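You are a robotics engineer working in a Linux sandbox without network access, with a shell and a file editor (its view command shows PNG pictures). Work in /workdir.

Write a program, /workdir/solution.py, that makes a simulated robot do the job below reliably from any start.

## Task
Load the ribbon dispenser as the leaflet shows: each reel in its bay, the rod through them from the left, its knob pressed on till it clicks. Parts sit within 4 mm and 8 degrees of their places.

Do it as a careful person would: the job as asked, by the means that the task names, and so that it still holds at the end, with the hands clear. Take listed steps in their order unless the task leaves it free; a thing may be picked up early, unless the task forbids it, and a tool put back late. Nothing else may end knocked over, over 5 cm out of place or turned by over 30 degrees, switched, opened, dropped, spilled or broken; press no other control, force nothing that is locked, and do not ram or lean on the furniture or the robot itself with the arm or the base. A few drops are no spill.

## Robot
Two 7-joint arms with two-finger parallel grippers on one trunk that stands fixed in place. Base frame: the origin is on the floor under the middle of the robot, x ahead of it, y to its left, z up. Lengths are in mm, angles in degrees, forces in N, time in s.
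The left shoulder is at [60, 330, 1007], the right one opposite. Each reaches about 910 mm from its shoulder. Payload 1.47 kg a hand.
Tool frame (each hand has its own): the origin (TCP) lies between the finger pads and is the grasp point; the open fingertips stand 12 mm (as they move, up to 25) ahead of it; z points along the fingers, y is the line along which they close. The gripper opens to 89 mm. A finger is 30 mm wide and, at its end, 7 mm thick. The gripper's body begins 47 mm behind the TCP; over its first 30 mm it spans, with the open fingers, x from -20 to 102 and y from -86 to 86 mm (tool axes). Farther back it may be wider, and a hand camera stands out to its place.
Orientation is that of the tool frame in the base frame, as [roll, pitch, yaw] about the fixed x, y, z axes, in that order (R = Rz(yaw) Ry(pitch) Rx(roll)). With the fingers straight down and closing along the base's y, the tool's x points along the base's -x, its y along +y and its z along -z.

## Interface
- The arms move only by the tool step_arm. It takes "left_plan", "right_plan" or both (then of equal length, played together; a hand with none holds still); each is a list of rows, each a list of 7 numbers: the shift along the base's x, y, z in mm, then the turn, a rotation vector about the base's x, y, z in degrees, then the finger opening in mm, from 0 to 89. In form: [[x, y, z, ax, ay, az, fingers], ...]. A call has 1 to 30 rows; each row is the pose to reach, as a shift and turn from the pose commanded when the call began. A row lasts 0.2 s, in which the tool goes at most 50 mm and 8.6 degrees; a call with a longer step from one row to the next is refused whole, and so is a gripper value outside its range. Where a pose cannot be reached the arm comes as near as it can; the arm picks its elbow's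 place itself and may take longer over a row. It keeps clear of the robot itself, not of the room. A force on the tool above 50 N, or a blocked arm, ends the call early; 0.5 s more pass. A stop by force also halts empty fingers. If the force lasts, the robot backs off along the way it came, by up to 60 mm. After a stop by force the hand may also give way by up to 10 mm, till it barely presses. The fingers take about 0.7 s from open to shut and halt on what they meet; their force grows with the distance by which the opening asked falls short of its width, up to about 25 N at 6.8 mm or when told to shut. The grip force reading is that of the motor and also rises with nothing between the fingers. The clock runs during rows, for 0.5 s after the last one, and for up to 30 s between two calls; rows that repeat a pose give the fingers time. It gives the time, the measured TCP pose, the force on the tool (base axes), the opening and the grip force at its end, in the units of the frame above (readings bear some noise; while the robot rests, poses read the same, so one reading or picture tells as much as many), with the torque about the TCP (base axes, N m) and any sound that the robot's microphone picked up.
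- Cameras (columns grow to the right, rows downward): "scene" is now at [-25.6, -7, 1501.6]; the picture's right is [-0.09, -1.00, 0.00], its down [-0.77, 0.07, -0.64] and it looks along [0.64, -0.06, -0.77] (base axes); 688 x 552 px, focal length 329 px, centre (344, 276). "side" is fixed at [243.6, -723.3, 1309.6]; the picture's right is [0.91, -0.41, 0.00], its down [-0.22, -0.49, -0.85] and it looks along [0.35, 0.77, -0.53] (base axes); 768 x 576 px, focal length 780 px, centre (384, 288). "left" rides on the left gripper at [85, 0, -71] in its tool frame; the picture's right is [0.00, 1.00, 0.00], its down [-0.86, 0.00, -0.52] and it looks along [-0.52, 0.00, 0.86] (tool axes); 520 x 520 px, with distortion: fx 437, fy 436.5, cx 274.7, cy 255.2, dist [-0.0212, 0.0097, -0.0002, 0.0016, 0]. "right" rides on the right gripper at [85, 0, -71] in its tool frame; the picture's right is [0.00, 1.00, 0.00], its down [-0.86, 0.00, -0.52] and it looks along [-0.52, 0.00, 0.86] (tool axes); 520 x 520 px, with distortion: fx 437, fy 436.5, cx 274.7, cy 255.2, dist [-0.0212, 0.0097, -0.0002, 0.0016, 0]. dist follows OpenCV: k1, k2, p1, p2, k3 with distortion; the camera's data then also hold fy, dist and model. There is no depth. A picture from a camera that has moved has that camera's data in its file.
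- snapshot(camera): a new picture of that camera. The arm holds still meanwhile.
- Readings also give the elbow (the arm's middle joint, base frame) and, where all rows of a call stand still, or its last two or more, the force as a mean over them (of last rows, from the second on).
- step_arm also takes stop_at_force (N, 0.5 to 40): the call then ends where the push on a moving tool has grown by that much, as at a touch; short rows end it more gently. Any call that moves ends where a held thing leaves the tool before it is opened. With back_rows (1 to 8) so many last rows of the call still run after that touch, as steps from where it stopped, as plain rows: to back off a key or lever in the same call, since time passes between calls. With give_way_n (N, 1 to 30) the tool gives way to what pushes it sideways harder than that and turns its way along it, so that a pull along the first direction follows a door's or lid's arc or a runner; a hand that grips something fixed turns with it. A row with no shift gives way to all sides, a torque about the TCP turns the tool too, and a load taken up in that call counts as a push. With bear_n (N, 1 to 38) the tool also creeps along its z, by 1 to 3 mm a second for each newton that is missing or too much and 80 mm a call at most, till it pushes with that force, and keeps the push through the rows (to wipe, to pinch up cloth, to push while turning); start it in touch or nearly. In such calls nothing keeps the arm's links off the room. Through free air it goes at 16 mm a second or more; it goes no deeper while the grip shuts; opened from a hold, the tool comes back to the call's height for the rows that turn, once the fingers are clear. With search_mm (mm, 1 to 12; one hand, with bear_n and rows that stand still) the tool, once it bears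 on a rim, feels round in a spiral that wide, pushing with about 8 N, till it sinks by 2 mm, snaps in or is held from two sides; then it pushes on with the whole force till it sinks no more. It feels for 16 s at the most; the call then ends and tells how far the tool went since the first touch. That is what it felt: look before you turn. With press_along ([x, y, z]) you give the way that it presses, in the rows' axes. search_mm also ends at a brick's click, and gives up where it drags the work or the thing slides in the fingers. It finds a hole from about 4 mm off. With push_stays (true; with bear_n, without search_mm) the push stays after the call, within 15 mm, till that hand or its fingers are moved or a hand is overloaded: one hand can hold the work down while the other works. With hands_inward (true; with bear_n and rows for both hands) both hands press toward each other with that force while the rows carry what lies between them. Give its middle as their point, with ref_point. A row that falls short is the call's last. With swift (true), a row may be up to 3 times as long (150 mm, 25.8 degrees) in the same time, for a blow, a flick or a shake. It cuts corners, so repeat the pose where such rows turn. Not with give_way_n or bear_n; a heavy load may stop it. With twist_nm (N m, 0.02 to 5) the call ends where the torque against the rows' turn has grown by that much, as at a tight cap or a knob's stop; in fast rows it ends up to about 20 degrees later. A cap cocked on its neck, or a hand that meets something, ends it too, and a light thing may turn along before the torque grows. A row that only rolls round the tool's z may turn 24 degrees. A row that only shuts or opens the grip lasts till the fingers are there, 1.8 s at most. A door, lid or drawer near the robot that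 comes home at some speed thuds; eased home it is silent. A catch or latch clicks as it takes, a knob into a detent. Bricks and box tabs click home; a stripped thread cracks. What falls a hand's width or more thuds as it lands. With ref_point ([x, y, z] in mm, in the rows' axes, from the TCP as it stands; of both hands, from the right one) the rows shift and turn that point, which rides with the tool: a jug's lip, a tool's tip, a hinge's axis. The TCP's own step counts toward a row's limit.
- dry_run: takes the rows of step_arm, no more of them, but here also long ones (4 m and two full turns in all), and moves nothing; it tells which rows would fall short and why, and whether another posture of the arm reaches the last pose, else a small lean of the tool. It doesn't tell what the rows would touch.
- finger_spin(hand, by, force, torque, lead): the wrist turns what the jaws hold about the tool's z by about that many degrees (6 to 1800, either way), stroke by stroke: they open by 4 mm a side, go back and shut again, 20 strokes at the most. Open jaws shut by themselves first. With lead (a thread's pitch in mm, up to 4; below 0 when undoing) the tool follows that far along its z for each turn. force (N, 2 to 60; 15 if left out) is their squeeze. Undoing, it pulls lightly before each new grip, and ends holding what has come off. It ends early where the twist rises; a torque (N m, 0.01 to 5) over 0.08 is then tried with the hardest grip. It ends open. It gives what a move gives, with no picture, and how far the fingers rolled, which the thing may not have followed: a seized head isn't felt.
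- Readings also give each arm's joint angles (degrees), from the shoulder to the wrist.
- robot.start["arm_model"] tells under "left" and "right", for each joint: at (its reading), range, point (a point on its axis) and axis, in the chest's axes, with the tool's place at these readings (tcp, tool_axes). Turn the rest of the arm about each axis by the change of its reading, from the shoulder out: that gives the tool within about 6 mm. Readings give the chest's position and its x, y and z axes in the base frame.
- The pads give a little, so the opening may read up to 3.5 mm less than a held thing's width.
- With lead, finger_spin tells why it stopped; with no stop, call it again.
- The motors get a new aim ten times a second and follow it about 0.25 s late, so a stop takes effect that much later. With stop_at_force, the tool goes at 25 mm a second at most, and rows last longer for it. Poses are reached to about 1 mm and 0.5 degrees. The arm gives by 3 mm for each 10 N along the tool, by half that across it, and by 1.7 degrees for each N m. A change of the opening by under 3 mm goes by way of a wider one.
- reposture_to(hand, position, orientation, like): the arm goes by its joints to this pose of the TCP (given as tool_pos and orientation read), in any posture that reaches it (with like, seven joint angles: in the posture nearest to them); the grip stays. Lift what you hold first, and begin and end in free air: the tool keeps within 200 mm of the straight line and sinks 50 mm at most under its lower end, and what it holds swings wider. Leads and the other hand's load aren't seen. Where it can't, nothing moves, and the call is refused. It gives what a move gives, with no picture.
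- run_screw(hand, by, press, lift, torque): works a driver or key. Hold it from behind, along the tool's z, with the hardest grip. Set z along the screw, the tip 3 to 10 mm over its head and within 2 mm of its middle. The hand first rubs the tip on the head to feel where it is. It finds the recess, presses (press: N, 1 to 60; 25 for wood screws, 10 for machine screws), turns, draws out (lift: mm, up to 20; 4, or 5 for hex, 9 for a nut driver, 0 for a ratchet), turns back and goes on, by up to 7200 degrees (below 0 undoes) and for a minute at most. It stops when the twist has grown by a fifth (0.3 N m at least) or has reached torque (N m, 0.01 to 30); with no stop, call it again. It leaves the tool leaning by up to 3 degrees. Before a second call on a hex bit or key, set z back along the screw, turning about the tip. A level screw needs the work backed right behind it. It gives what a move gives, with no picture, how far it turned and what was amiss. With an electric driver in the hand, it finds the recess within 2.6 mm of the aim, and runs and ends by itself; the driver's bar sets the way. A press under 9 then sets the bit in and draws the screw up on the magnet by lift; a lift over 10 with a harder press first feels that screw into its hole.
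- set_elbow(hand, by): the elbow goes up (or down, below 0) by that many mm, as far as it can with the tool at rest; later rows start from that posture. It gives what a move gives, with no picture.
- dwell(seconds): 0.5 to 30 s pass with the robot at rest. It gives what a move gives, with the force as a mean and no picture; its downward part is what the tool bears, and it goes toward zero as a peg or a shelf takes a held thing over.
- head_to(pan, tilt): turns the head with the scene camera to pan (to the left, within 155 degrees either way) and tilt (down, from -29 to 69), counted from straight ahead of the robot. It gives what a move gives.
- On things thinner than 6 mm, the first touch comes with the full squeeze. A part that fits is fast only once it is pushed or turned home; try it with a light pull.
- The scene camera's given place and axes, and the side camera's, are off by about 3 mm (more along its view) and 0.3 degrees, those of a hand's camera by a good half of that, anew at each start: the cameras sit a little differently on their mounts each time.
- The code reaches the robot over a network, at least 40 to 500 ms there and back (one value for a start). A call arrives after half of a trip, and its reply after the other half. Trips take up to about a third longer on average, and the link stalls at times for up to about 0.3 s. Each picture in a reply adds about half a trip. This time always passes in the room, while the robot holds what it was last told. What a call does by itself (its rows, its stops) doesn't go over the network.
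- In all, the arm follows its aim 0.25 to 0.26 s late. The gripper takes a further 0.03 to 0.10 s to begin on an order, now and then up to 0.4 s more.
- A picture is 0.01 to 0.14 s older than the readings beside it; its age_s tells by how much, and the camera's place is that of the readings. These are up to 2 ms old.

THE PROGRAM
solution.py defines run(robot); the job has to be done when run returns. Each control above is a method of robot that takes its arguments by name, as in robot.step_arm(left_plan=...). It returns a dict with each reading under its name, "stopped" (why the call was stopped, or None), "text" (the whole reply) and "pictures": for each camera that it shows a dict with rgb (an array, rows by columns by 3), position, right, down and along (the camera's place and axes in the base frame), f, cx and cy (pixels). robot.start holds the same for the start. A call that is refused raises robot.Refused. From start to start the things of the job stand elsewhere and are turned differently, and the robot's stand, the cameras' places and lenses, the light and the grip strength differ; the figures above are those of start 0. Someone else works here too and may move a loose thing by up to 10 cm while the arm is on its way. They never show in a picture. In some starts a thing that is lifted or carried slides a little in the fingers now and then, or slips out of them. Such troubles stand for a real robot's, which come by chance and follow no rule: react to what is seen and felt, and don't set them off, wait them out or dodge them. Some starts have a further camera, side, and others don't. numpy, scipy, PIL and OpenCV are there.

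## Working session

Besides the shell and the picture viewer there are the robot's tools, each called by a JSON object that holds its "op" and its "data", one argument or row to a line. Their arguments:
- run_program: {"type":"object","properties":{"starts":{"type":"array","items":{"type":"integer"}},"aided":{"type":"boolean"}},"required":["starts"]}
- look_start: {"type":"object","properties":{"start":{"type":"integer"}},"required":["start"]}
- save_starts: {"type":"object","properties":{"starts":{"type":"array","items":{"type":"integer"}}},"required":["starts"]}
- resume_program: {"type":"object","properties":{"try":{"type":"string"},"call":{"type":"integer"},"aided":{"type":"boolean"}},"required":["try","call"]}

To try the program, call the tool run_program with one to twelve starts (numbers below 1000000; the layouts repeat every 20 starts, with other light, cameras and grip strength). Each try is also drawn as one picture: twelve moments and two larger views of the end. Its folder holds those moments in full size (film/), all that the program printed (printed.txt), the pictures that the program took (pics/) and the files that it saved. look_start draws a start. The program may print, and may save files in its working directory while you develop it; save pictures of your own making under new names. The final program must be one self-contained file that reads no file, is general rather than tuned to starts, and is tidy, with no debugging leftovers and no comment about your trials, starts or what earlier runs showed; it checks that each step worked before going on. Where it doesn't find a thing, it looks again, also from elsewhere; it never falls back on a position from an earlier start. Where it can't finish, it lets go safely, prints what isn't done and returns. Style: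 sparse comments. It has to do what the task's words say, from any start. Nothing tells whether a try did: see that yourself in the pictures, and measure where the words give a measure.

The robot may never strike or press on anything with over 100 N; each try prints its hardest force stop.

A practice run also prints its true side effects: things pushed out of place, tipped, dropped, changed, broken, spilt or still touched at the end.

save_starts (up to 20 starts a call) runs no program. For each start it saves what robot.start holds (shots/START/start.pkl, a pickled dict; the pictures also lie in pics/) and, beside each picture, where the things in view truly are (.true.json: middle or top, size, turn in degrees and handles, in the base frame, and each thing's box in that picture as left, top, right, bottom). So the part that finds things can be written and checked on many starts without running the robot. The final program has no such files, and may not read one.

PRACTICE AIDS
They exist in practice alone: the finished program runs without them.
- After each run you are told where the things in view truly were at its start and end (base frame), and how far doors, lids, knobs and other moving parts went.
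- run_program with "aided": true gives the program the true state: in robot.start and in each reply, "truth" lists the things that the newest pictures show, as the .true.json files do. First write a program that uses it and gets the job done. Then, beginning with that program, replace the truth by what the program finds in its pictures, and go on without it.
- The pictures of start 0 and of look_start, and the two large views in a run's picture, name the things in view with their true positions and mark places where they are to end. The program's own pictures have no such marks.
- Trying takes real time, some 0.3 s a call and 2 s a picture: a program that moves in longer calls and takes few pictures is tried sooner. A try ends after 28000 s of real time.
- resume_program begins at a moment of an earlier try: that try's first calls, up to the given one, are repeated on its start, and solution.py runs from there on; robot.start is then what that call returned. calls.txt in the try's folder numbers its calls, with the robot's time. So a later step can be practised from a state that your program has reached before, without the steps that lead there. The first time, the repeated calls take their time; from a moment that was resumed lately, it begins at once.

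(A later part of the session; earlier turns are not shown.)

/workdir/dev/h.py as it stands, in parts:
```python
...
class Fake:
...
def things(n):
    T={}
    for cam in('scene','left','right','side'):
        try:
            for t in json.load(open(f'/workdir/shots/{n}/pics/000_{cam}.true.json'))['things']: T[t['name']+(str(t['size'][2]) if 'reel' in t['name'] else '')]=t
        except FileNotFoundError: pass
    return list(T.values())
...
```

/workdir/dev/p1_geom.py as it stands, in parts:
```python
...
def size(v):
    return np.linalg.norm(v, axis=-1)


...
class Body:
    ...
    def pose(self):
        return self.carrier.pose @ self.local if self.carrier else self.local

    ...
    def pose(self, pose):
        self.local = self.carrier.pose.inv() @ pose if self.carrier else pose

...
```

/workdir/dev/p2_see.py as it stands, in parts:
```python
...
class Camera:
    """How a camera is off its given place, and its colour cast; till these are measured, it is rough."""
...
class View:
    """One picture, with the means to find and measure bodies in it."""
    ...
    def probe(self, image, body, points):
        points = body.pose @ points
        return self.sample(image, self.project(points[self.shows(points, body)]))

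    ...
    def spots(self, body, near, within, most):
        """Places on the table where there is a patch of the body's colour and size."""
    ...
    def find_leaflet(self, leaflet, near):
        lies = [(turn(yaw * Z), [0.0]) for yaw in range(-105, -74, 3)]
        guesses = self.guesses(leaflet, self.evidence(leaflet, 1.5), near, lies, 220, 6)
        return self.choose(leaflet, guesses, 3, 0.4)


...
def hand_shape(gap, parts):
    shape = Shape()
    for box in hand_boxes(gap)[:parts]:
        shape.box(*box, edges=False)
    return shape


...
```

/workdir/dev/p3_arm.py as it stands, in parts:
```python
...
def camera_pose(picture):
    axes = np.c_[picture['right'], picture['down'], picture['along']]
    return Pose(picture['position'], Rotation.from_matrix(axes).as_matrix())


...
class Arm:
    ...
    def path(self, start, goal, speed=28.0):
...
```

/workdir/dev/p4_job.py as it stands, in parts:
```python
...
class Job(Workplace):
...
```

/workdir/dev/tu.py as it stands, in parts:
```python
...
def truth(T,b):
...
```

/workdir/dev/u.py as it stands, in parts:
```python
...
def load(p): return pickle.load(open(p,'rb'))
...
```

```bash
cd /workdir; cat dev/p3_arm.py; cat dev/h.py; cat dev/ed.py; cat dev/build.py; ls dev; ls shots | wc -l
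```

```text
from p2_see import *  #IMPORT


def tool(yaw, tilt=0.0):
    """Fingers down with the camera toward yaw; tilt raises the camera's side."""
    return turn(yaw * Z) @ turn(-tilt * Y) @ np.diag([1.0, -1, -1])


def placing(grip, point, direction):
    """The tool pose that sets a part, held at grip, on point with its axis along direction."""
    tilt = wrap(2 * heading(grip.axis[::2])) / 2 if abs(grip.axis[1]) < 0.7 else 0
    R = tool(heading(direction) - heading(tool(0, tilt) @ grip.axis), tilt)
    R = swing(R @ grip.axis, direction) @ R
    return Pose(point - R @ grip.p, R)


def camera_pose(picture):
    axes = np.c_[picture['right'], picture['down'], picture['along']]
    return Pose(picture['position'], Rotation.from_matrix(axes).as_matrix())


class Link:
    """Calls the robot, keeps its latest readings and listens for a click."""

    def __init__(self, robot):
        self.robot, self.readings, self.clicked = robot, robot.start, False

    def __call__(self, control, **arguments):
        try:
            reply = getattr(self.robot, control)(**arguments)
        except self.robot.Refused as refusal:
            raise Trouble(f'{control} was refused: {refusal}')
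        if control != 'snapshot':
            self.readings = reply
        self.clicked |= any(sound in str(reply.get('heard')) for sound in ('snap', 'click'))
        dev_call(control, arguments, reply)  #DEV
        return reply


class Arm:
    def __init__(self, link, name):
        self.link, self.name = link, name
        self.sense = 1 if name == 'right' else -1
        start = link.readings
        self.model = {key: np.array(value) for key, value in start['arm_model'][name].items()}
        self.chest = np.array(start['chest position'])
        self.shoulder = self.chest + self.model['point'][0]
        self.rest = Pose((350, -430 * self.sense, TABLE + 290), tool(70 * self.sense))
        self.camera = Camera(rough=True)
        self.mount = self.pose.inv() @ camera_pose(link('snapshot', camera=name)['pictures'][name])
        self.aim, self.opening, self.load, self.width, self.origin = self.pose, 89, None, 0, None

    def read(self, key):
        return np.array(self.link.readings[f'{self.name}_{key}'], float)

    @property
    def pose(self):
        return Pose(self.read('tool_pos'), Rotation.from_euler('xyz', self.read('orientation'), True).as_matrix())

    @property
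    def gap(self):
        return float(self.read('finger_gap'))

    @property
    def touches(self):
        return size(self.read('ft_force')) > 2.2

    @property
    def twisted(self):
        joints, (low, high) = self.read('joint angles'), self.model['range'].T
        return abs(joints[2]) > 60 or np.minimum(joints - low, high - joints).min() < 4

    def forward(self, joints):
        model, link, points, axes = self.model, Pose(self.chest), [], []
        for axis, point, angle in zip(unit(model['axis']), model['point'], joints - model['at']):
            points.append(link @ point)
            axes.append(link.R @ axis)
            R = turn(axis * angle)
            link = link @ Pose(point - R @ point, R)
        return link @ Pose(model['tcp'], model['tool_axes'].T), np.array(points), np.array(axes)

    def posture(self, goal):
        """Joint angles for goal with the elbow up, or None."""
        bearing = heading(goal.p - self.shoulder)
        joints = np.array([self.sense * bearing, 25, 0, 100, 0, 55, self.sense * wrap(bearing - goal.yaw)])
        for _ in range(25):
            pose, points, axes = self.forward(joints)
            miss = pose.step_to(goal) * np.repeat([1, 3.5], 3)
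            if size(miss) < 1:
                joints[6] = wrap(joints[6])
                return joints
            J = np.c_[np.radians(np.cross(axes, pose.p - points)), 3.5 * axes].T
            J[:, 2] = 0
            change = np.linalg.solve(J.T @ J + 0.03 * np.eye(7), J.T @ miss)
            joints += change * min(1, 20 / np.abs(change).max())
        return None

    def reaches(self, goal, spare=1.0):
        wrist = goal @ (-150 * Z) - self.shoulder
        joints, (low, high) = self.posture(goal + 15 * spare * unit(wrist)), self.model['range'].T
        return joints is not None and np.minimum(joints - low, high - joints).min() > 18 * spare

    def spin(self, pose, wrist=0.0):
        """The tool's yaw, counted so that the last joint never has to pass its stop."""
        middle = heading(pose.p - self.shoulder) - self.sense * wrist
        return middle + wrap(heading(np.cross(Z, pose.R[:, 1])) - middle)

    def path(self, start, goal, speed=28.0):
        first = self.spin(start, self.read('joint angles')[6] if start is self.aim else 0)
        spin = self.spin(goal) - first
        if size(goal.p - start.p) < 80 and abs(wrap(spin)) < 15:
            spin = wrap(spin)
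        upright = turn(-first * Z) @ start.R
        lean = angles(turn(-(first + spin) * Z) @ goal.R @ upright.T)
        n = int(max(size(goal.p - start.p) / speed, (abs(spin) + size(lean)) / 5.3)) + 1
        t = np.arange(1, n + 1) / n
        return [Pose(start.p + (goal.p - start.p) * s, turn((first + spin * s) * Z) @ turn(lean * s) @ upright)
                for s in t - 0.09 * np.sin(2 * np.pi * t)]

    def play(self, poses, **stops):
        """Runs through poses; tells whether it got to their end."""
        while poses:
            part, poses = poses[:30], poses[30:]
            rows = [[*map(float, self.aim.step_to(pose)), self.opening] for pose in part]
            stopped = self.link('step_arm', **{f'{self.name}_plan': rows}, **stops)['stopped']
            miss = part[-1].step_to(self.pose)
            short = size(miss[:3]) > 12 or size(miss[3:]) > 4
            self.aim = self.pose if stopped or short else part[-1]
            if stopped or short:
                if self.load:
                    self.link('dwell', seconds=0.5)
                    self.check_load()
                return False
        return True

    def move(self, *goals):
        poses = [self.aim]
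        for goal in goals:
            if size(poses[-1].step_to(goal)) > 0.5:
                poses += self.path(poses[-1], goal, 22 if self.load else 28)
        if not self.play(poses[1:] + poses[-1:] * 2):
            raise Trouble(f'the {self.name} arm was stopped on its way')
        self.aim = self.aim.nudged(0.5 * self.aim.step_to(self.pose))
        self.check_load()

    def settle(self, goal, within, across=np.zeros(3)):
        """Corrects the pose while the hand is free; along the direction across it has to be twice as exact."""
        for _ in range(8):
            miss = self.pose.step_to(goal)
            if self.touches or max(np.abs(miss[:3]).max(), 2 * abs(miss[:3] @ across), 1.6 * size(miss[3:])) < within:
                break
            if size(miss) > 6:
                self.move(goal)
            elif not self.play([self.aim.nudged(0.7 * miss)] * 2):
                raise Trouble(f'the {self.name} arm was stopped')

    def feel(self, shift, force=3.0, speed=2.0):
        """A straight move that ends at a touch; tells whether it went all the way."""
        n = int(size(shift) / speed) + 1
        free = self.play([self.aim + shift * i / n for i in range(1, n + 1)], stop_at_force=force)
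        self.check_load()
        return free

    def relax(self):
        """Takes back any push that the hand exerts."""
        self.play([self.pose] * 3)
        self.check_load()

    def fingers(self, opening):
        self.opening = opening
        if abs(self.gap - opening) > 2:
            self.play([self.aim] * 3)

    def take(self, body, width):
        self.fingers(0)
        if abs(self.gap - width) > 4:
            self.fingers(min(89, width + 22))
            raise Trouble(f'the fingers missed the {body.name}')
        body.ride(self)
        self.load, self.width, self.origin = body, self.gap, None

    def release(self, carrier=None):
        body, self.load = self.load, None
        body.ride(carrier)
        self.fingers(min(89, int(self.width) + 20))

    def check_load(self):
        if self.load and self.gap < max(self.width - 8, self.width / 2):
            body = self.load
            self.release()
            body.drop()
            raise Trouble(f'the {body.name} slipped out of the fingers')

    def straighten(self):
        """Takes the rest pose with the elbow up."""
        orientation = Rotation.from_matrix(self.rest.R).as_euler('xyz', True)
        self.link('reposture_to', hand=self.name, position=self.rest.p.tolist(),
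                  orientation=orientation.tolist(), like=self.posture(self.rest).tolist())
        self.aim = self.pose
import sys; sys.path.insert(0,'/workdir/dev')
import os; os.chdir('/workdir/v')
import builtins, pickle, json, time
import numpy as np
for n in ('dev_call','dev_note','dev_print','dev_image','dev_trouble'): setattr(builtins,n,lambda *a,**k:None)
from p4_job import *
np.set_printoptions(suppress=True,linewidth=200,precision=1)
class Fake:
    class Refused(Exception): pass
    def __init__(s,n): s.start=pickle.load(open(f'/workdir/shots/{n}/start.pkl','rb'))
    def snapshot(s,camera): return s.start
def things(n):
    T={}
    for cam in('scene','left','right','side'):
        try:
            for t in json.load(open(f'/workdir/shots/{n}/pics/000_{cam}.true.json'))['things']: T[t['name']+(str(t['size'][2]) if 'reel' in t['name'] else '')]=t
        except FileNotFoundError: pass
    return list(T.values())
def world(n):
    from tu import truth
    j=Job(Fake(n)); T=things(n)
    for b in j.bodies: b.local=truth(T,b)
    v=j.snap.__func__
    hands=[(hand_shape(a.gap,10),a.pose) for a in j.arms]
    p=j.link.readings['pictures']['scene']; j.overview=View(p,Camera(),camera_pose(p),j.bodies,hands)
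    if not j.leaflet.local: j.overview.find_leaflet(j.leaflet,j.stand.pose.p+150*X)
    return j

import glob,re
def shot(run,call):
    d=glob.glob(f'/workdir/runs/{run}')[0]
    snaps=[int(l.split()[0]) for l in open(d+'/calls.txt') if 'snapshot' in l]
    f=[x for x in sorted(glob.glob(d+'/pics/*.png')) if not os.path.basename(x).startswith('000')][snaps.index(call)]
    p=json.load(open(f[:-3]+'json')); p['rgb']=cv2.imread(f)[...,::-1].copy()
    return p,json.load(open(f'{d}/read{call:03d}.json'))
def logged(run,call):
    """job with the state that the log shows at that call"""
    d=glob.glob(f'/workdir/runs/{run}')[0]
    j=Job(Fake(int(d.split('start')[1])%20)); num=lambda s:np.array(s.split(),float)
    order=[]
    for l in open(d+'/log.txt'):
        if l.startswith('  '):
            if int(l.split()[0])>call: break
            if 'snapshot' in l: cam=l.split()[3]
            continue
        m=re.search(r'(stand|red reel|pink reel|purple reel|rod|knob|leaflet) \[([^\]]*)\] yaw (\S+) pitch (\S+) match \[([^\]]*)\](.*)',l)
        if not m: continue
        if l.startswith('calibrate'):
            a=getattr(j,cam); a.camera=Camera(); a.camera.error=Pose().nudged(num(l[l.index('[')+1:l.index(']')]))
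        b=[b for b in j.bodies if b.name==m[1]][0]
        if num(m[5]).min()<0.33: continue
        b.carrier=None; b.local=Pose(num(m[2]),turn(float(m[3])*Z)@turn(-float(m[4])*Y))
        if l.startswith('verify'): b.ride(j.stand)
    return j
def replay(j,run,call,arm=None):
    p,r=shot(run,call); rd=dict(r['read']); rd['pictures']={arm.name if arm else 'scene':p}
    j.link.robot.dwell=lambda seconds:rd; j.link.robot.snapshot=lambda camera:rd
    j.link.readings=rd
    for a in j.arms: a.aim=a.pose
    return j.snap(arm)
def show(v,*bodies,name='a'):
    im=cv2.resize(v.rgb.astype(np.uint8),None,fx=2,fy=2,interpolation=cv2.INTER_CUBIC)
    for b in bodies:
        for q in v.outline(b,b.pose)[1]: cv2.circle(im,tuple(np.round(q*2+.5).astype(int).tolist()),1,(255,255,0),-1)
    cv2.imwrite(f'/workdir/v/{name}.png',im[...,::-1])
import re
def sub(f,*pairs):
    s=open(f).read()
    for a,b in pairs:
        assert s.count(a)==1,(f,s.count(a),a[:70])
        s=s.replace(a,b)
    open(f,'w').write(s)
def method(f,name,new):
    s=open(f).read()
    m=list(re.finditer(r'^    def %s\(.*?(?=^    def |^    @|^class |^def |\Z)'%name,s,re.S|re.M))
    assert len(m)==1,(name,len(m))
    tail=m[0][0][len(m[0][0].rstrip('\n')):]
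    s=s[:m[0].start()]+(new.strip('\n')+tail if new else '')+s[m[0].end():]
    open(f,'w').write(s)
P1,P2,P3,P4=(f'/workdir/dev/{n}.py' for n in('p1_geom','p2_see','p3_arm','p4_job'))
import sys,re
final='final' in sys.argv
out=''
for f in('p1_geom','p2_see','p3_arm','p4_job'):
    s=open(f'/workdir/dev/{f}.py').read()
    s=''.join(l for l in s.splitlines(True) if '#IMPORT' not in l and not(final and '#DEV' in l))
    out+=s.strip('\n')+'\n\n\n'
out=out.rstrip('\n')+'\n'
if not final: out+=f"\nSTOP_AT_TROUBLE={'stop' in sys.argv}\nCHECKS={'checks' in sys.argv}\n"+open('/workdir/dev/p0_dev.py').read()
out=re.sub(r'\n{4,}','\n\n\n',out)
open('/workdir/solution.py','w').write(out); compile(out,'solution.py','exec'); print(len(out.splitlines()),'lines')
base.py
build.py
cal0.pkl
chaos.py
chaos2.py
chk.py
ed.py
exp1.py
exp2.py
exp3.py
fit1.py
fit2.py
fit3.py
fit4.py
fitdims.py
h.py
l.py
m.py
p0_dev.py
p1_geom.py
p2_see.py
p3_arm.py
p4_job.py
par1.pkl
par2.pkl
resume.py
sum.py
t1.py
t10.py
t11.py
t12.py
t13.py
t14.py
t15.py
t16.py
t17.py
t18.py
t19.py
t2.py
t20.py
t21.py
t22.py
t23.py
t24.py
t25.py
t26.py
t27.py
t28.py
t3.py
t4.py
t5.py
t6.py
t7.py
t8.py
t9.py
tu.py
u.py
20
```

```bash
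cd /workdir; cat dev/tu.py; cat > dev/t29.py <<'E'
from h import *
from tu import truth
from multiprocessing import Pool
runs={}
for d in sorted(glob.glob('/workdir/runs/0[123]*_start*')):
    n=int(d.split('start')[1].split('_')[0])
    f=sorted(x for x in glob.glob(d+'/pics/*_scene.png') if not os.path.basename(x).startswith('000'))
    if f and int(os.path.basename(f[0])[:3])<12: runs[n]=f[0]
pickle.dump(runs,open('/workdir/v/firsts.pkl','wb'))
def one(n):
    f=runs[n]; p=json.load(open(f[:-3]+'json')); p['rgb']=cv2.imread(f)[...,::-1].copy()
    j=Job(Fake(n%20)); T=things(n%20)
    hands=[(hand_shape(89,10),a.rest) for a in j.arms]
    v=View(p,Camera(),camera_pose(p),j.bodies,hands)
    st=truth(T,j.stand)
    sp=v.spots(j.stand,j.middle,350,2)
    ok=False
    for s in sp:
        if v.find_leaflet(j.leaflet,s+150*X): ok=True;break
    if not ok: return n,None
    for b in j.bodies[:-1]: b.local=truth(T,b)
    out=[np.median(v.probe(v.chroma,b,b.shape.skin),0) for b in (j.leaflet,j.stand,*j.reels,j.rod,j.knob)]
    return n,size((s-st.p)[:2]),v.best,np.array(out),st.p[:2],j.leaflet.pose.p[:2],j.leaflet.pose.yaw
if __name__=='__main__':
    R=Pool(8).map(one,sorted(runs))
    pickle.dump(R,open('/workdir/v/tinge.pkl','wb'))
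    np.set_printoptions(precision=2)
    for r in R:
        print(r[0],*( [round(r[1]),round(r[2],2),r[3][0],r[3][1],r[3][1]-r[3][0],r[4].round(),r[5].round(),round(r[6])] if r[1] is not None else ['none']))
E
cd dev; nproc; time python t29.py
```

```text
from u import *
from p2_see import *
import json,time
np.set_printoptions(suppress=True,linewidth=200,precision=2)
def campose(p):
    return Pose(p['position'],Rotation.from_matrix(np.c_[p['right'],p['down'],p['along']]).as_matrix())
def toolpose(r,h): return Pose(r[h+'_tool_pos'],Rotation.from_euler('xyz',r[h+'_orientation'],degrees=True).as_matrix())
def mkview(p,cam,r,bodies,camera=None):
    hands=[(hand_shape(r[h+'_finger_gap'],6 if h==cam else 10),toolpose(r,h)) for h in('left','right')]
    return View(p,camera or Camera(cam!='scene'),campose(p),bodies,hands)
def truth(T,b):
    for t in T:
        n=t['name']
        if 'reel' in n: n={18:'red',34:'pink',26:'purple'}[t['size'][2]]+' reel'
        n={'ribbon dispenser stand':'stand','dispenser rod':'rod','rod knob':'knob'}.get(n,n)
        if n==b.name:
            c=np.array(t['centre']); y=t['yaw']
            if n=='stand': c[2]-=34
            if n=='rod': y-=32.5; c=c-63*turn(y*Z)@X
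            if n=='leaflet': c=c-133*Z-97*turn(y*Z)@Y
            return flat(c,y)
def draw(v,bodies,s=2,crop=None):
    im=cv2.resize(v.rgb.astype(np.uint8),None,fx=s,fy=s,interpolation=cv2.INTER_CUBIC)
    U=[]
    for b in bodies:
        if b.local is None: continue
        uv=v.outline(b,b.pose)[1]; U.append(uv)
        for q in uv: cv2.circle(im,tuple(np.round((q+.5)*s-.5).astype(int).tolist()),1,(0,0,255) if b.name in('stand','leaflet','rod') else (255,255,0),-1)
    if crop and U and len(np.vstack(U)):
        c=(np.vstack(U).min(0)+np.vstack(U).max(0))*s/2; a=np.clip(c-crop//2,0,v.extent*s-crop).astype(int); im=im[a[1]:a[1]+crop,a[0]:a[0]+crop]
    return im
2
0 17 0.8 [ 0.05 -0.08] [ 0.21 -0.32] [ 0.16 -0.24] [578. -90.] [ 697. -142.] -90
1 13 0.66 [ 0.02 -0.07] [ 0.19 -0.31] [ 0.17 -0.25] [538.  12.] [634.  24.] -86
2 10 0.78 [ 0.05 -0.15] [ 0.2  -0.39] [ 0.15 -0.25] [617.   5.] [701. -40.] -90
3 9 0.72 [ 0.05 -0.06] [ 0.2  -0.31] [ 0.15 -0.25] [702.  37.] [818.   1.] -90
4 34 0.74 [ 0.1  -0.11] [ 0.26 -0.36] [ 0.16 -0.24] [637. -80.] [757. -48.] -90
5 10 0.76 [ 0.07 -0.08] [ 0.24 -0.31] [ 0.17 -0.23] [ 628. -166.] [759. -94.] -90
6 28 0.8 [ 0.08 -0.09] [ 0.24 -0.35] [ 0.16 -0.26] [639. -53.] [750. -99.] -90
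7 15 0.7 [ 0.03 -0.1 ] [ 0.2  -0.37] [ 0.18 -0.27] [550. -21.] [656. -96.] -90
8 9 0.68 [ 0.01 -0.05] [ 0.19 -0.31] [ 0.18 -0.27] [612. -64.] [726.  34.] -89
9 10 0.75 [ 0.02 -0.03] [ 0.18 -0.27] [ 0.16 -0.25] [596. -70.] [707. -41.] -90
10 16 0.69 [ 0.   -0.09] [ 0.17 -0.35] [ 0.16 -0.27] [695. -80.] [810. -51.] -90
11 14 0.66 [ 0.04 -0.02] [ 0.21 -0.28] [ 0.17 -0.26] [ 575. -163.] [712. -87.] -91
12 36 0.78 [ 0.1  -0.14] [ 0.25 -0.38] [ 0.15 -0.24] [ 585. -148.] [ 755. -158.] -91
13 23 0.81 [ 0.07 -0.1 ] [ 0.23 -0.35] [ 0.16 -0.25] [621. -88.] [757. -42.] -90
14 13 0.72 [-0.   -0.01] [ 0.16 -0.27] [ 0.16 -0.25] [600. -90.] [746. -93.] -90
15 26 0.71 [ 0.04 -0.08] [ 0.21 -0.35] [ 0.17 -0.27] [ 592. -157.] [698. -93.] -90
16 12 0.73 [ 0.02 -0.04] [ 0.17 -0.29] [ 0.15 -0.25] [677. -28.] [788.  43.] -88
17 23 0.78 [ 0.06 -0.1 ] [ 0.21 -0.34] [ 0.16 -0.24] [ 574. -118.] [696. -95.] -90
18 37 0.78 [ 0.09 -0.14] [ 0.24 -0.36] [ 0.15 -0.22] [671.   1.] [795. -35.] -91
19 15 0.77 [ 0.05 -0.03] [ 0.2  -0.28] [ 0.15 -0.25] [699. -42.] [855.   4.] -90
20 9 0.71 [ 0.07 -0.09] [ 0.27 -0.37] [ 0.2  -0.28] [578. -90.] [ 711. -144.] -90
21 12 0.76 [ 0.04 -0.08] [ 0.19 -0.32] [ 0.15 -0.24] [538.  12.] [646.  20.] -87
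24 13 0.67 [ 0.02 -0.1 ] [ 0.16 -0.34] [ 0.14 -0.24] [637. -80.] [748. -48.] -90
27 14 0.69 [ 0.   -0.05] [ 0.15 -0.3 ] [ 0.15 -0.25] [550. -21.] [660. -90.] -91
28 17 0.62 [ 0.   -0.01] [ 0.15 -0.33] [ 0.15 -0.32] [612. -64.] [719.  28.] -90
33 27 0.77 [ 0.03 -0.05] [ 0.19 -0.28] [ 0.16 -0.23] [621. -88.] [740. -44.] -89
34 20 0.8 [ 0.03 -0.09] [ 0.2  -0.33] [ 0.17 -0.24] [600. -90.] [751. -86.] -90
35 22 0.81 [ 0.04 -0.1 ] [ 0.2  -0.35] [ 0.16 -0.26] [ 592. -157.] [699. -97.] -90
36 16 0.65 [ 0.05 -0.1 ] [ 0.21 -0.36] [ 0.16 -0.26] [677. -28.] [789.  40.] -88
39 6 0.64 [ 0.02 -0.04] [ 0.2  -0.32] [ 0.17 -0.28] [699. -42.] [860.   1.] -89
63 39 0.79 [ 0.09 -0.1 ] [ 0.26 -0.36] [ 0.17 -0.26] [702.  37.] [797.   0.] -89
79 17 0.79 [ 0.06 -0.08] [ 0.22 -0.33] [ 0.15 -0.25] [699. -42.] [854.  -0.] -90
1042 7 0.66 [ 0.04 -0.1 ] [ 0.21 -0.35] [ 0.17 -0.26] [617.   5.] [716. -44.] -90
1043 7 0.67 [ 0.   -0.06] [ 0.14 -0.3 ] [ 0.14 -0.24] [702.  37.] [820.   9.] -91
1044 11 0.64 [ 0.03 -0.07] [ 0.19 -0.34] [ 0.17 -0.28] [637. -80.] [765. -54.] -89
1045 15 0.68 [ 0.02 -0.07] [ 0.19 -0.3 ] [ 0.17 -0.23] [ 628. -166.] [744. -96.] -90
1046 10 0.75 [ 0.01 -0.03] [ 0.17 -0.3 ] [ 0.17 -0.27] [639. -53.] [754. -90.] -90
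1047 20 0.77 [ 0.05 -0.08] [ 0.21 -0.34] [ 0.16 -0.27] [550. -21.] [658. -91.] -90
1048 14 0.68 [-0.01 -0.05] [ 0.2  -0.34] [ 0.21 -0.29] [612. -64.] [724.  31.] -90
1053 16 0.78 [ 0.02 -0.01] [ 0.18 -0.25] [ 0.16 -0.24] [621. -88.] [752. -41.] -90
1054 15 0.75 [ 0.05 -0.09] [ 0.21 -0.34] [ 0.16 -0.26] [600. -90.] [758. -95.] -90
1055 11 0.76 [ 0.02 -0.03] [ 0.19 -0.29] [ 0.17 -0.27] [ 592. -157.] [708. -96.] -90
1056 12 0.63 [-0.02 -0.06] [ 0.15 -0.31] [ 0.16 -0.25] [677. -28.] [774.  40.] -89
1059 17 0.79 [ 0.04 -0.1 ] [ 0.21 -0.36] [ 0.17 -0.26] [699. -42.] [856.   3.] -90
2000 13 0.78 [ 0.09 -0.13] [ 0.26 -0.38] [ 0.17 -0.25] [578. -90.] [ 710. -141.] -90
2001 16 0.77 [ 0.01 -0.04] [ 0.19 -0.3 ] [ 0.18 -0.26] [538.  12.] [639.  24.] -87
2002 15 0.7 [ 0.01 -0.02] [ 0.14 -0.25] [ 0.13 -0.23] [617.   5.] [702. -40.] -90
2003 27 0.62 [ 0.06 -0.1 ] [ 0.23 -0.36] [ 0.18 -0.26] [702.  37.] [784.   8.] -90
2004 34 0.78 [ 0.07 -0.1 ] [ 0.26 -0.37] [ 0.18 -0.27] [637. -80.] [751. -58.] -89
2005 14 0.76 [ 0.03 -0.09] [ 0.19 -0.34] [ 0.16 -0.25] [ 628. -166.] [756. -95.] -90
2006 33 0.66 [ 0.07 -0.14] [ 0.24 -0.42] [ 0.17 -0.28] [639. -53.] [747. -94.] -90
2007 11 0.7 [ 0.03 -0.06] [ 0.21 -0.32] [ 0.18 -0.26] [550. -21.] [662. -85.] -90
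2008 11 0.76 [ 0.08 -0.06] [ 0.24 -0.32] [ 0.16 -0.26] [612. -64.] [734.  30.] -90
2009 30 0.77 [ 0.05 -0.06] [ 0.21 -0.34] [ 0.17 -0.28] [596. -70.] [697. -46.] -89
2010 32 0.75 [ 0.1  -0.11] [ 0.24 -0.36] [ 0.14 -0.25] [695. -80.] [806. -47.] -90
2011 32 0.75 [ 0.06 -0.09] [ 0.23 -0.35] [ 0.17 -0.26] [ 575. -163.] [703. -93.] -90
2012 20 0.68 [ 0.02 -0.1 ] [ 0.19 -0.38] [ 0.17 -0.28] [ 585. -148.] [ 759. -162.] -90
2013 22 0.8 [ 0.07 -0.09] [ 0.23 -0.35] [ 0.16 -0.26] [621. -88.] [754. -41.] -90
2014 26 0.78 [ 0.03 -0.08] [ 0.25 -0.36] [ 0.22 -0.28] [600. -90.] [746. -91.] -90
2015 21 0.79 [ 0.03 -0.08] [ 0.2  -0.35] [ 0.17 -0.28] [ 592. -157.] [706. -93.] -90
2016 26 0.67 [ 0.08 -0.12] [ 0.27 -0.42] [ 0.19 -0.3 ] [677. -28.] [788.  37.] -88
2017 16 0.8 [-0.01 -0.06] [ 0.15 -0.3 ] [ 0.16 -0.24] [ 574. -118.] [704. -92.] -90
2018 19 0.67 [ 0.03 -0.08] [ 0.18 -0.3 ] [ 0.15 -0.22] [671.   1.] [795. -38.] -90
2019 18 0.79 [ 0.01 -0.02] [ 0.17 -0.27] [ 0.16 -0.25] [699. -42.] [849.   8.] -90
3000 11 0.63 [ 0.03 -0.07] [ 0.19 -0.3 ] [ 0.16 -0.23] [578. -90.] [ 694. -145.] -90
3001 24 0.8 [ 0.05 -0.1 ] [ 0.21 -0.34] [ 0.16 -0.25] [538.  12.] [639.  15.] -87
3002 10 0.8 [ 0.02 -0.07] [ 0.17 -0.31] [ 0.15 -0.25] [617.   5.] [706. -41.] -90
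3003 17 0.81 [ 0.06 -0.07] [ 0.23 -0.32] [ 0.17 -0.25] [702.  37.] [801.   9.] -90
3004 27 0.78 [ 0.05 -0.09] [ 0.19 -0.33] [ 0.15 -0.24] [637. -80.] [751. -46.] -90
3005 6 0.61 [ 0.02 -0.1 ] [ 0.18 -0.33] [ 0.17 -0.23] [ 628. -166.] [ 774. -106.] -90
3006 9 0.61 [ 0.05 -0.07] [ 0.19 -0.33] [ 0.14 -0.25] [639. -53.] [ 772. -108.] -91
3007 25 0.76 [ 0.09 -0.16] [ 0.27 -0.39] [ 0.17 -0.24] [550. -21.] [658. -88.] -90
3008 15 0.76 [ 0.02 -0.03] [ 0.17 -0.27] [ 0.16 -0.24] [612. -64.] [726.  33.] -90
3009 22 0.79 [ 0.06 -0.09] [ 0.22 -0.34] [ 0.16 -0.25] [596. -70.] [707. -36.] -90
4001 19 0.8 [ 0.03 -0.1 ] [ 0.18 -0.34] [ 0.15 -0.24] [538.  12.] [640.  18.] -87
4002 15 0.8 [ 0.06 -0.14] [ 0.23 -0.39] [ 0.16 -0.25] [617.   5.] [698. -48.] -90
4003 20 0.76 [ 0.02 -0.07] [ 0.18 -0.32] [ 0.16 -0.25] [702.  37.] [796.   3.] -90
4004 20 0.77 [ 0.03 -0.08] [ 0.19 -0.33] [ 0.16 -0.26] [637. -80.] [754. -41.] -90
4005 13 0.79 [ 0.05 -0.12] [ 0.2  -0.36] [ 0.15 -0.24] [ 628. -166.] [756. -88.] -90
4006 10 0.65 [ 0.03 -0.08] [ 0.2  -0.36] [ 0.17 -0.28] [639. -53.] [761. -99.] -89
4007 23 0.8 [ 0.07 -0.07] [ 0.23 -0.35] [ 0.17 -0.27] [550. -21.] [653. -96.] -90
4008 2 0.68 [ 0.07 -0.15] [ 0.24 -0.43] [ 0.17 -0.28] [612. -64.] [748.  29.] -90
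4009 23 0.74 [ 0.05 -0.06] [ 0.21 -0.33] [ 0.17 -0.26] [596. -70.] [702. -39.] -90
4010 14 0.64 [ 0.03 -0.08] [ 0.2  -0.36] [ 0.17 -0.27] [695. -80.] [824. -43.] -90
4011 18 0.63 [ 0.02 -0.09] [ 0.19 -0.34] [ 0.17 -0.25] [ 575. -163.] [694. -93.] -90
4013 4 0.66 [-0.02 -0.  ] [ 0.15 -0.25] [ 0.17 -0.25] [621. -88.] [767. -48.] -89
5000 169 0.67 [ 0.12 -0.13] [ 0.29 -0.42] [ 0.17 -0.29] [578. -90.] [ 701. -137.] -90
5001 13 0.67 [ 0.02 -0.1 ] [ 0.18 -0.33] [ 0.16 -0.23] [538.  12.] [635.  21.] -87
5002 11 0.73 [ 0.05 -0.11] [ 0.22 -0.35] [ 0.17 -0.24] [617.   5.] [705. -39.] -90
5003 6 0.71 [ 0.02 -0.06] [ 0.17 -0.29] [ 0.15 -0.23] [702.  37.] [827.  -1.] -90
5004 7 0.7 [-0.02 -0.02] [ 0.14 -0.29] [ 0.16 -0.27] [637. -80.] [768. -56.] -89
5005 8 0.76 [ 0.03 -0.07] [ 0.18 -0.29] [ 0.15 -0.22] [ 628. -166.] [758. -97.] -89
5006 21 0.74 [ 0.07 -0.15] [ 0.24 -0.42] [ 0.18 -0.27] [639. -53.] [755. -96.] -90
5007 38 0.82 [ 0.08 -0.15] [ 0.24 -0.38] [ 0.16 -0.23] [550. -21.] [647. -95.] -90
5008 14 0.68 [ 0.09 -0.11] [ 0.26 -0.37] [ 0.17 -0.26] [612. -64.] [745.  19.] -89
5009 28 0.77 [ 0.07 -0.13] [ 0.24 -0.4 ] [ 0.17 -0.26] [596. -70.] [706. -47.] -90
5010 37 0.79 [ 0.09 -0.12] [ 0.23 -0.36] [ 0.14 -0.25] [695. -80.] [800. -42.] -90
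5011 40 0.82 [ 0.08 -0.11] [ 0.23 -0.35] [ 0.15 -0.24] [ 575. -163.] [696. -97.] -90
5012 7 0.71 [ 0.04 -0.06] [ 0.24 -0.38] [ 0.2  -0.31] [ 585. -148.] [ 766. -164.] -90
5013 16 0.82 [ 0.07 -0.06] [ 0.23 -0.32] [ 0.16 -0.26] [621. -88.] [755. -40.] -91
5014 30 0.78 [ 0.05 -0.11] [ 0.23 -0.36] [ 0.18 -0.25] [600. -90.] [748. -89.] -90
5015 13 0.66 [ 0.   -0.05] [ 0.17 -0.32] [ 0.16 -0.26] [ 592. -157.] [712. -98.] -90
5016 13 0.67 [ 0.04 -0.03] [ 0.21 -0.31] [ 0.17 -0.27] [677. -28.] [778.  43.] -88
5017 37 0.77 [ 0.07 -0.09] [ 0.21 -0.33] [ 0.13 -0.24] [ 574. -118.] [697. -92.] -90
5018 18 0.64 [ 0.04 -0.08] [ 0.18 -0.31] [ 0.14 -0.23] [671.   1.] [791. -40.] -90
5019 11 0.79 [-0.04 -0.05] [ 0.13 -0.32] [ 0.17 -0.27] [699. -42.] [857.  12.] -90
real	1m46.398s
user	2m45.525s
sys	0m8.723s
```

```bash
cd /workdir; cat dev/exp3.py; echo ------; cat dev/exp2.py; echo -----; cat dev/chaos2.py; echo ----; cat dev/resume.py; cat runs/034_start5005/printed.txt; grep -c . runs/034_start5005/calls.txt
```

```text
import sys,subprocess
subprocess.run(['python','/workdir/dev/build.py'])
open('/workdir/solution.py','a').write(f'''
EACH = {sys.argv[1]}; DONE = [0]; RNG = np.random.default_rng(int(time.time() * 1000) % 2 ** 31)
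def sight_rod(self):
    arm, b = self.left, self.rod
    dev_print('EXP held for use', DONE[0])
    if DONE[0] >= EACH:
        self.unload(arm); raise KeyboardInterrupt
    corner = self.leaflet.pose @ (-210, 0, 0)
    for _ in range(400):
        p = corner + (RNG.uniform(-90, -45), RNG.uniform(-30, 90), 34)
        start = placing(b.local, p, turn(RNG.uniform(-105, -75) * Z) @ X)
        if arm.reaches(start + 20 * X, 0.3) and self.clear(self.points(arm, start + 16 * X, 45), -4) and self.clear(self.points(arm, start), 5): break
    else:
        dev_print('EXP no place'); self.unload(arm); raise KeyboardInterrupt
    DONE[0] += 1
    self.travel(arm, start + -24 * X + 25 * Z)
    rows = [[*map(float, arm.aim.step_to(start + x * X + up * Z)), g] for x, up, g in ((-20, 10, 0), (-12, 0, 0), (2, 0, 45), (16, 0, 45), (16, 10, 45), (16, 30, 45), (10, 50, 45))]
    self.link('step_arm', left_plan=rows)
    arm.aim = arm.pose; arm.release(); b.drop()
    self.link('dwell', seconds=4); self.park(arm); self.snap()
    t = dev_truth(b)
    dev_print('EXP', (p - corner).round(), 'end', (np.array(t[0]) - corner).round().astype(int) if t else 'none')
    if t and t[0][2] < 700: raise KeyboardInterrupt
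    raise Trouble('dropped')
Job.sight_rod = sight_rod
_snap = Workplace.snap
def snap(self, arm=None):
    DEV.truth = None
    return _snap(self, arm)
Workplace.snap = snap
_take = Arm.take
def take(self, body, width):
    dev_print('EXP take', self.name, body.name, body.hold, body.cramped)
    return _take(self, body, width)
Arm.take = take
def run(robot):
    job = Job(robot); dev_start(job); shaken = False; n = 0
    try:
      while n < 6 and job.misses < 2:
        name, step = [s for s in job.remaining() if 'reel' not in s[0]][0]
        try:
            (job.recover if shaken else step)(); shaken = False
        except Trouble as t:
            dev_trouble(t); shaken = True; job.setbacks += 1
            if str(t) != 'dropped': n += 1
    except KeyboardInterrupt: pass
    job.leave()
''')
------
import sys,subprocess
subprocess.run(['python','/workdir/dev/build.py'])
open('/workdir/solution.py','a').write(f'''
PACES = {sys.argv[1]}; EACH = {sys.argv[2]}; LEFT = collections.Counter(); FIRST = {{}}; RNG = np.random.default_rng(int(time.time() * 1000) % 2 ** 31)
_travel = Workplace.travel
def travel(self, arm, goal, alone=True):
    b = arm.load; name = b and b.name.split()[0]
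    if b and name in EACH and LEFT[name] < EACH[name]:
        c = goal @ b.local.p
        target = self.on_axis(-18 - WALL - TIP) if b is self.rod else self.stand.pose @ b.place.p + (self.stand.pose.axis * 30 if b is self.knob else 0)
        if size((c - target)[:2]) < 6 and c[2] > target[2] + 10:
            if name not in FIRST:
                FIRST[name] = b.pose + ((self.stand.pose.p[0] + 60 - b.pose.p[0]) * X if b is self.rod else 0)
            first = FIRST[name]
            opts = [placing(b.local, first.p, s * first.axis) for s in ((1,) if b in (self.rod,) else (1, -1))]
            opts = sorted([o for o in opts if arm.reaches(o, 0.5)], key=lambda o: abs(arm.spin(o) - arm.spin(goal)))
            if opts and abs(arm.spin(opts[0]) - arm.spin(goal)) < 130:
                start = self.raised(arm, opts[0]); LEFT[name] += 1
                _travel(self, arm, start)
                pace = PACES[RNG.integers(len(PACES))]
                end = self.raised(arm, goal)
                poses = arm.path(arm.aim, end, pace)
                u = RNG.uniform(0.05, 0.95)
                k = int(np.argmin([size(p.p - (start.p + u * (end.p - start.p))) for p in poses]))
                k = max(k - 1, 0)
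                if k > 20: arm.play(poses[:k - 18]); poses = poses[k - 18:]; k = 18
                part = poses[:k + 4]; part += part[-1:] * 3
                rows = [[*map(float, arm.aim.step_to(p)), arm.width + 20 if i >= k else 0] for i, p in enumerate(part)]
                self.link('step_arm', **{{f'{{arm.name}}_plan': rows[:30]}})
                at = poses[min(k + 1, len(poses) - 1)] @ b.local.p
                arm.aim = arm.pose; arm.release(); b.drop()
                self.link('dwell', seconds=4); self.park(arm); self.snap()
                t = dev_truth(b)
                edge = GRID[0][np.argmax(self.distances[:, cell(self.stand.pose.p + 100 * Y)[1]] > 0)]
                dev_print('EXP', pace, name, round(u, 2), 'from', (start @ b.local.p - self.stand.pose.p).round().astype(int), 'at', (at - self.stand.pose.p).round().astype(int), 'end', (np.array(t[0]) - self.stand.pose.p).round().astype(int) if t else 'none', t[2] if t else '', 'edge', round(edge - self.stand.pose.p[0]))
                if not t or t[0][2] < 700:
                    if b in self.reels: self.reels.remove(b); self.bodies.remove(b)
                    else: raise KeyboardInterrupt
                raise Trouble('dropped')
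    if b is self.rod and name in EACH and LEFT[name] >= EACH[name]: raise KeyboardInterrupt
    return _travel(self, arm, goal, alone)
Workplace.travel = travel
_snap = Workplace.snap
def snap(self, arm=None):
    DEV.truth = None
    return _snap(self, arm)
Workplace.snap = snap
def run(robot):
    job = Job(robot); dev_start(job); shaken = False; n = 0
    try:
      while n < 10:
        todo = [s for s in job.remaining() if 'reel' not in s[0] or s[0].split()[2] in EACH]
        name, step = todo[0]
        if name.startswith('thread') and 'rod' not in EACH or name.startswith('press'): break
        try:
            (job.recover if shaken else step)(); shaken = False
        except Trouble as t:
            dev_trouble(t); shaken = True; job.setbacks += 1
            if str(t) != 'dropped': n += 1
            if job.misses > 1:
                b = [r for r in job.reels if r.name in name]
                dev_print('EXP gone', name); job.misses = 0
                if not b: break
                job.reels.remove(b[0]); job.bodies.remove(b[0])
    except KeyboardInterrupt: pass
''')
-----
import sys,subprocess
subprocess.run(['python','/workdir/dev/build.py'])
plan=eval(sys.argv[1])
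open('/workdir/solution.py','a').write(f'''
PLAN = {plan}; DROPS = collections.Counter({{k: v[0] for k, v in PLAN.items()}}); RNG = np.random.default_rng(int(time.time() * 1000) % 2 ** 31)
_play = Arm.play
def play(self, poses, **stops):
    b = self.load; name = b and b.name.split()[0]
    if b and len(poses) > 3 and DROPS[name] > 0 and size(poses[-1].p - poses[0].p) > 5 and RNG.random() < PLAN[name][2 if stops else 1]:
        DROPS[name] -= 1
        k = int(RNG.integers(1, len(poses) - 1))
        if k > 3 and not _play(self, poses[:k - 3], **stops): return False
        part = poses[max(k - 3, 0):k + 2]; part += part[-1:] * 2
        rows = [[*map(float, self.aim.step_to(p)), self.width + 12 if i >= len(part) - 4 else 0] for i, p in enumerate(part)]
        self.link('step_arm', **{{f'{{self.name}}_plan': rows}}, **stops)
        dev_print('CHAOS', b.name, b.pose.p, DEV.job.stand.pose.inv() @ b.pose.p, bool(stops))
        self.aim = self.pose
        self.release(); b.drop()
        raise Trouble(f'the {{b.name}} slipped out of the fingers')
    return _play(self, poses, **stops)
Arm.play = play
''')
----
import sys,pickle,subprocess
n=int(sys.argv[1]); loaded=sys.argv[2]
subprocess.run(['python','/workdir/dev/build.py'])
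st=pickle.load(open(f'/workdir/shots/{n}/start.pkl','rb'))
import numpy as np
am={h:{k:np.array(v).tolist() for k,v in m.items()} for h,m in st['arm_model'].items()}
s=open('/workdir/solution.py').read()
s=s.replace("    job = Job(robot)\n",f"    robot.start = dict(robot.dwell(seconds=0.5), arm_model={am})\n    job = Job(robot)\n    for b in job.bodies[1:1 + {loaded}]: b.carrier, b.local = job.stand, b.place\n")
s=s.replace("        for arm in self.arms:\n            arm.fingers(89)\n","        for b in self.loaded(): b.local = None\n        for arm in self.arms:\n            arm.fingers(89)\n")
s=s.replace("                    self.stand.pose = flat((*spot[:2], TABLE), -90)\n","                    self.stand.pose = flat((*spot[:2], TABLE), -90)\n                    for b in self.loaded(): b.local = b.place\n")
open('/workdir/solution.py','w').write(s)
While setting the stand: the stand slipped out of the fingers.
While pressing the knob on: the knob slipped out of the fingers.
While pressing the knob on: no hand can grip the knob.
While pressing the knob on: no hand can grip the knob.
While pressing the knob on: no hand can grip the knob.
While pressing the knob on: no hand can grip the knob.
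While pressing the knob on: no hand can grip the knob.
While pressing the knob on: no hand can grip the knob.
While pressing the knob on: no hand can grip the knob.
While pressing the knob on: no hand can grip the knob.
While pressing the knob on: no hand can grip the knob.
Stopped, since no hand can grip the knob. Not done: pressing the knob on.
400
```

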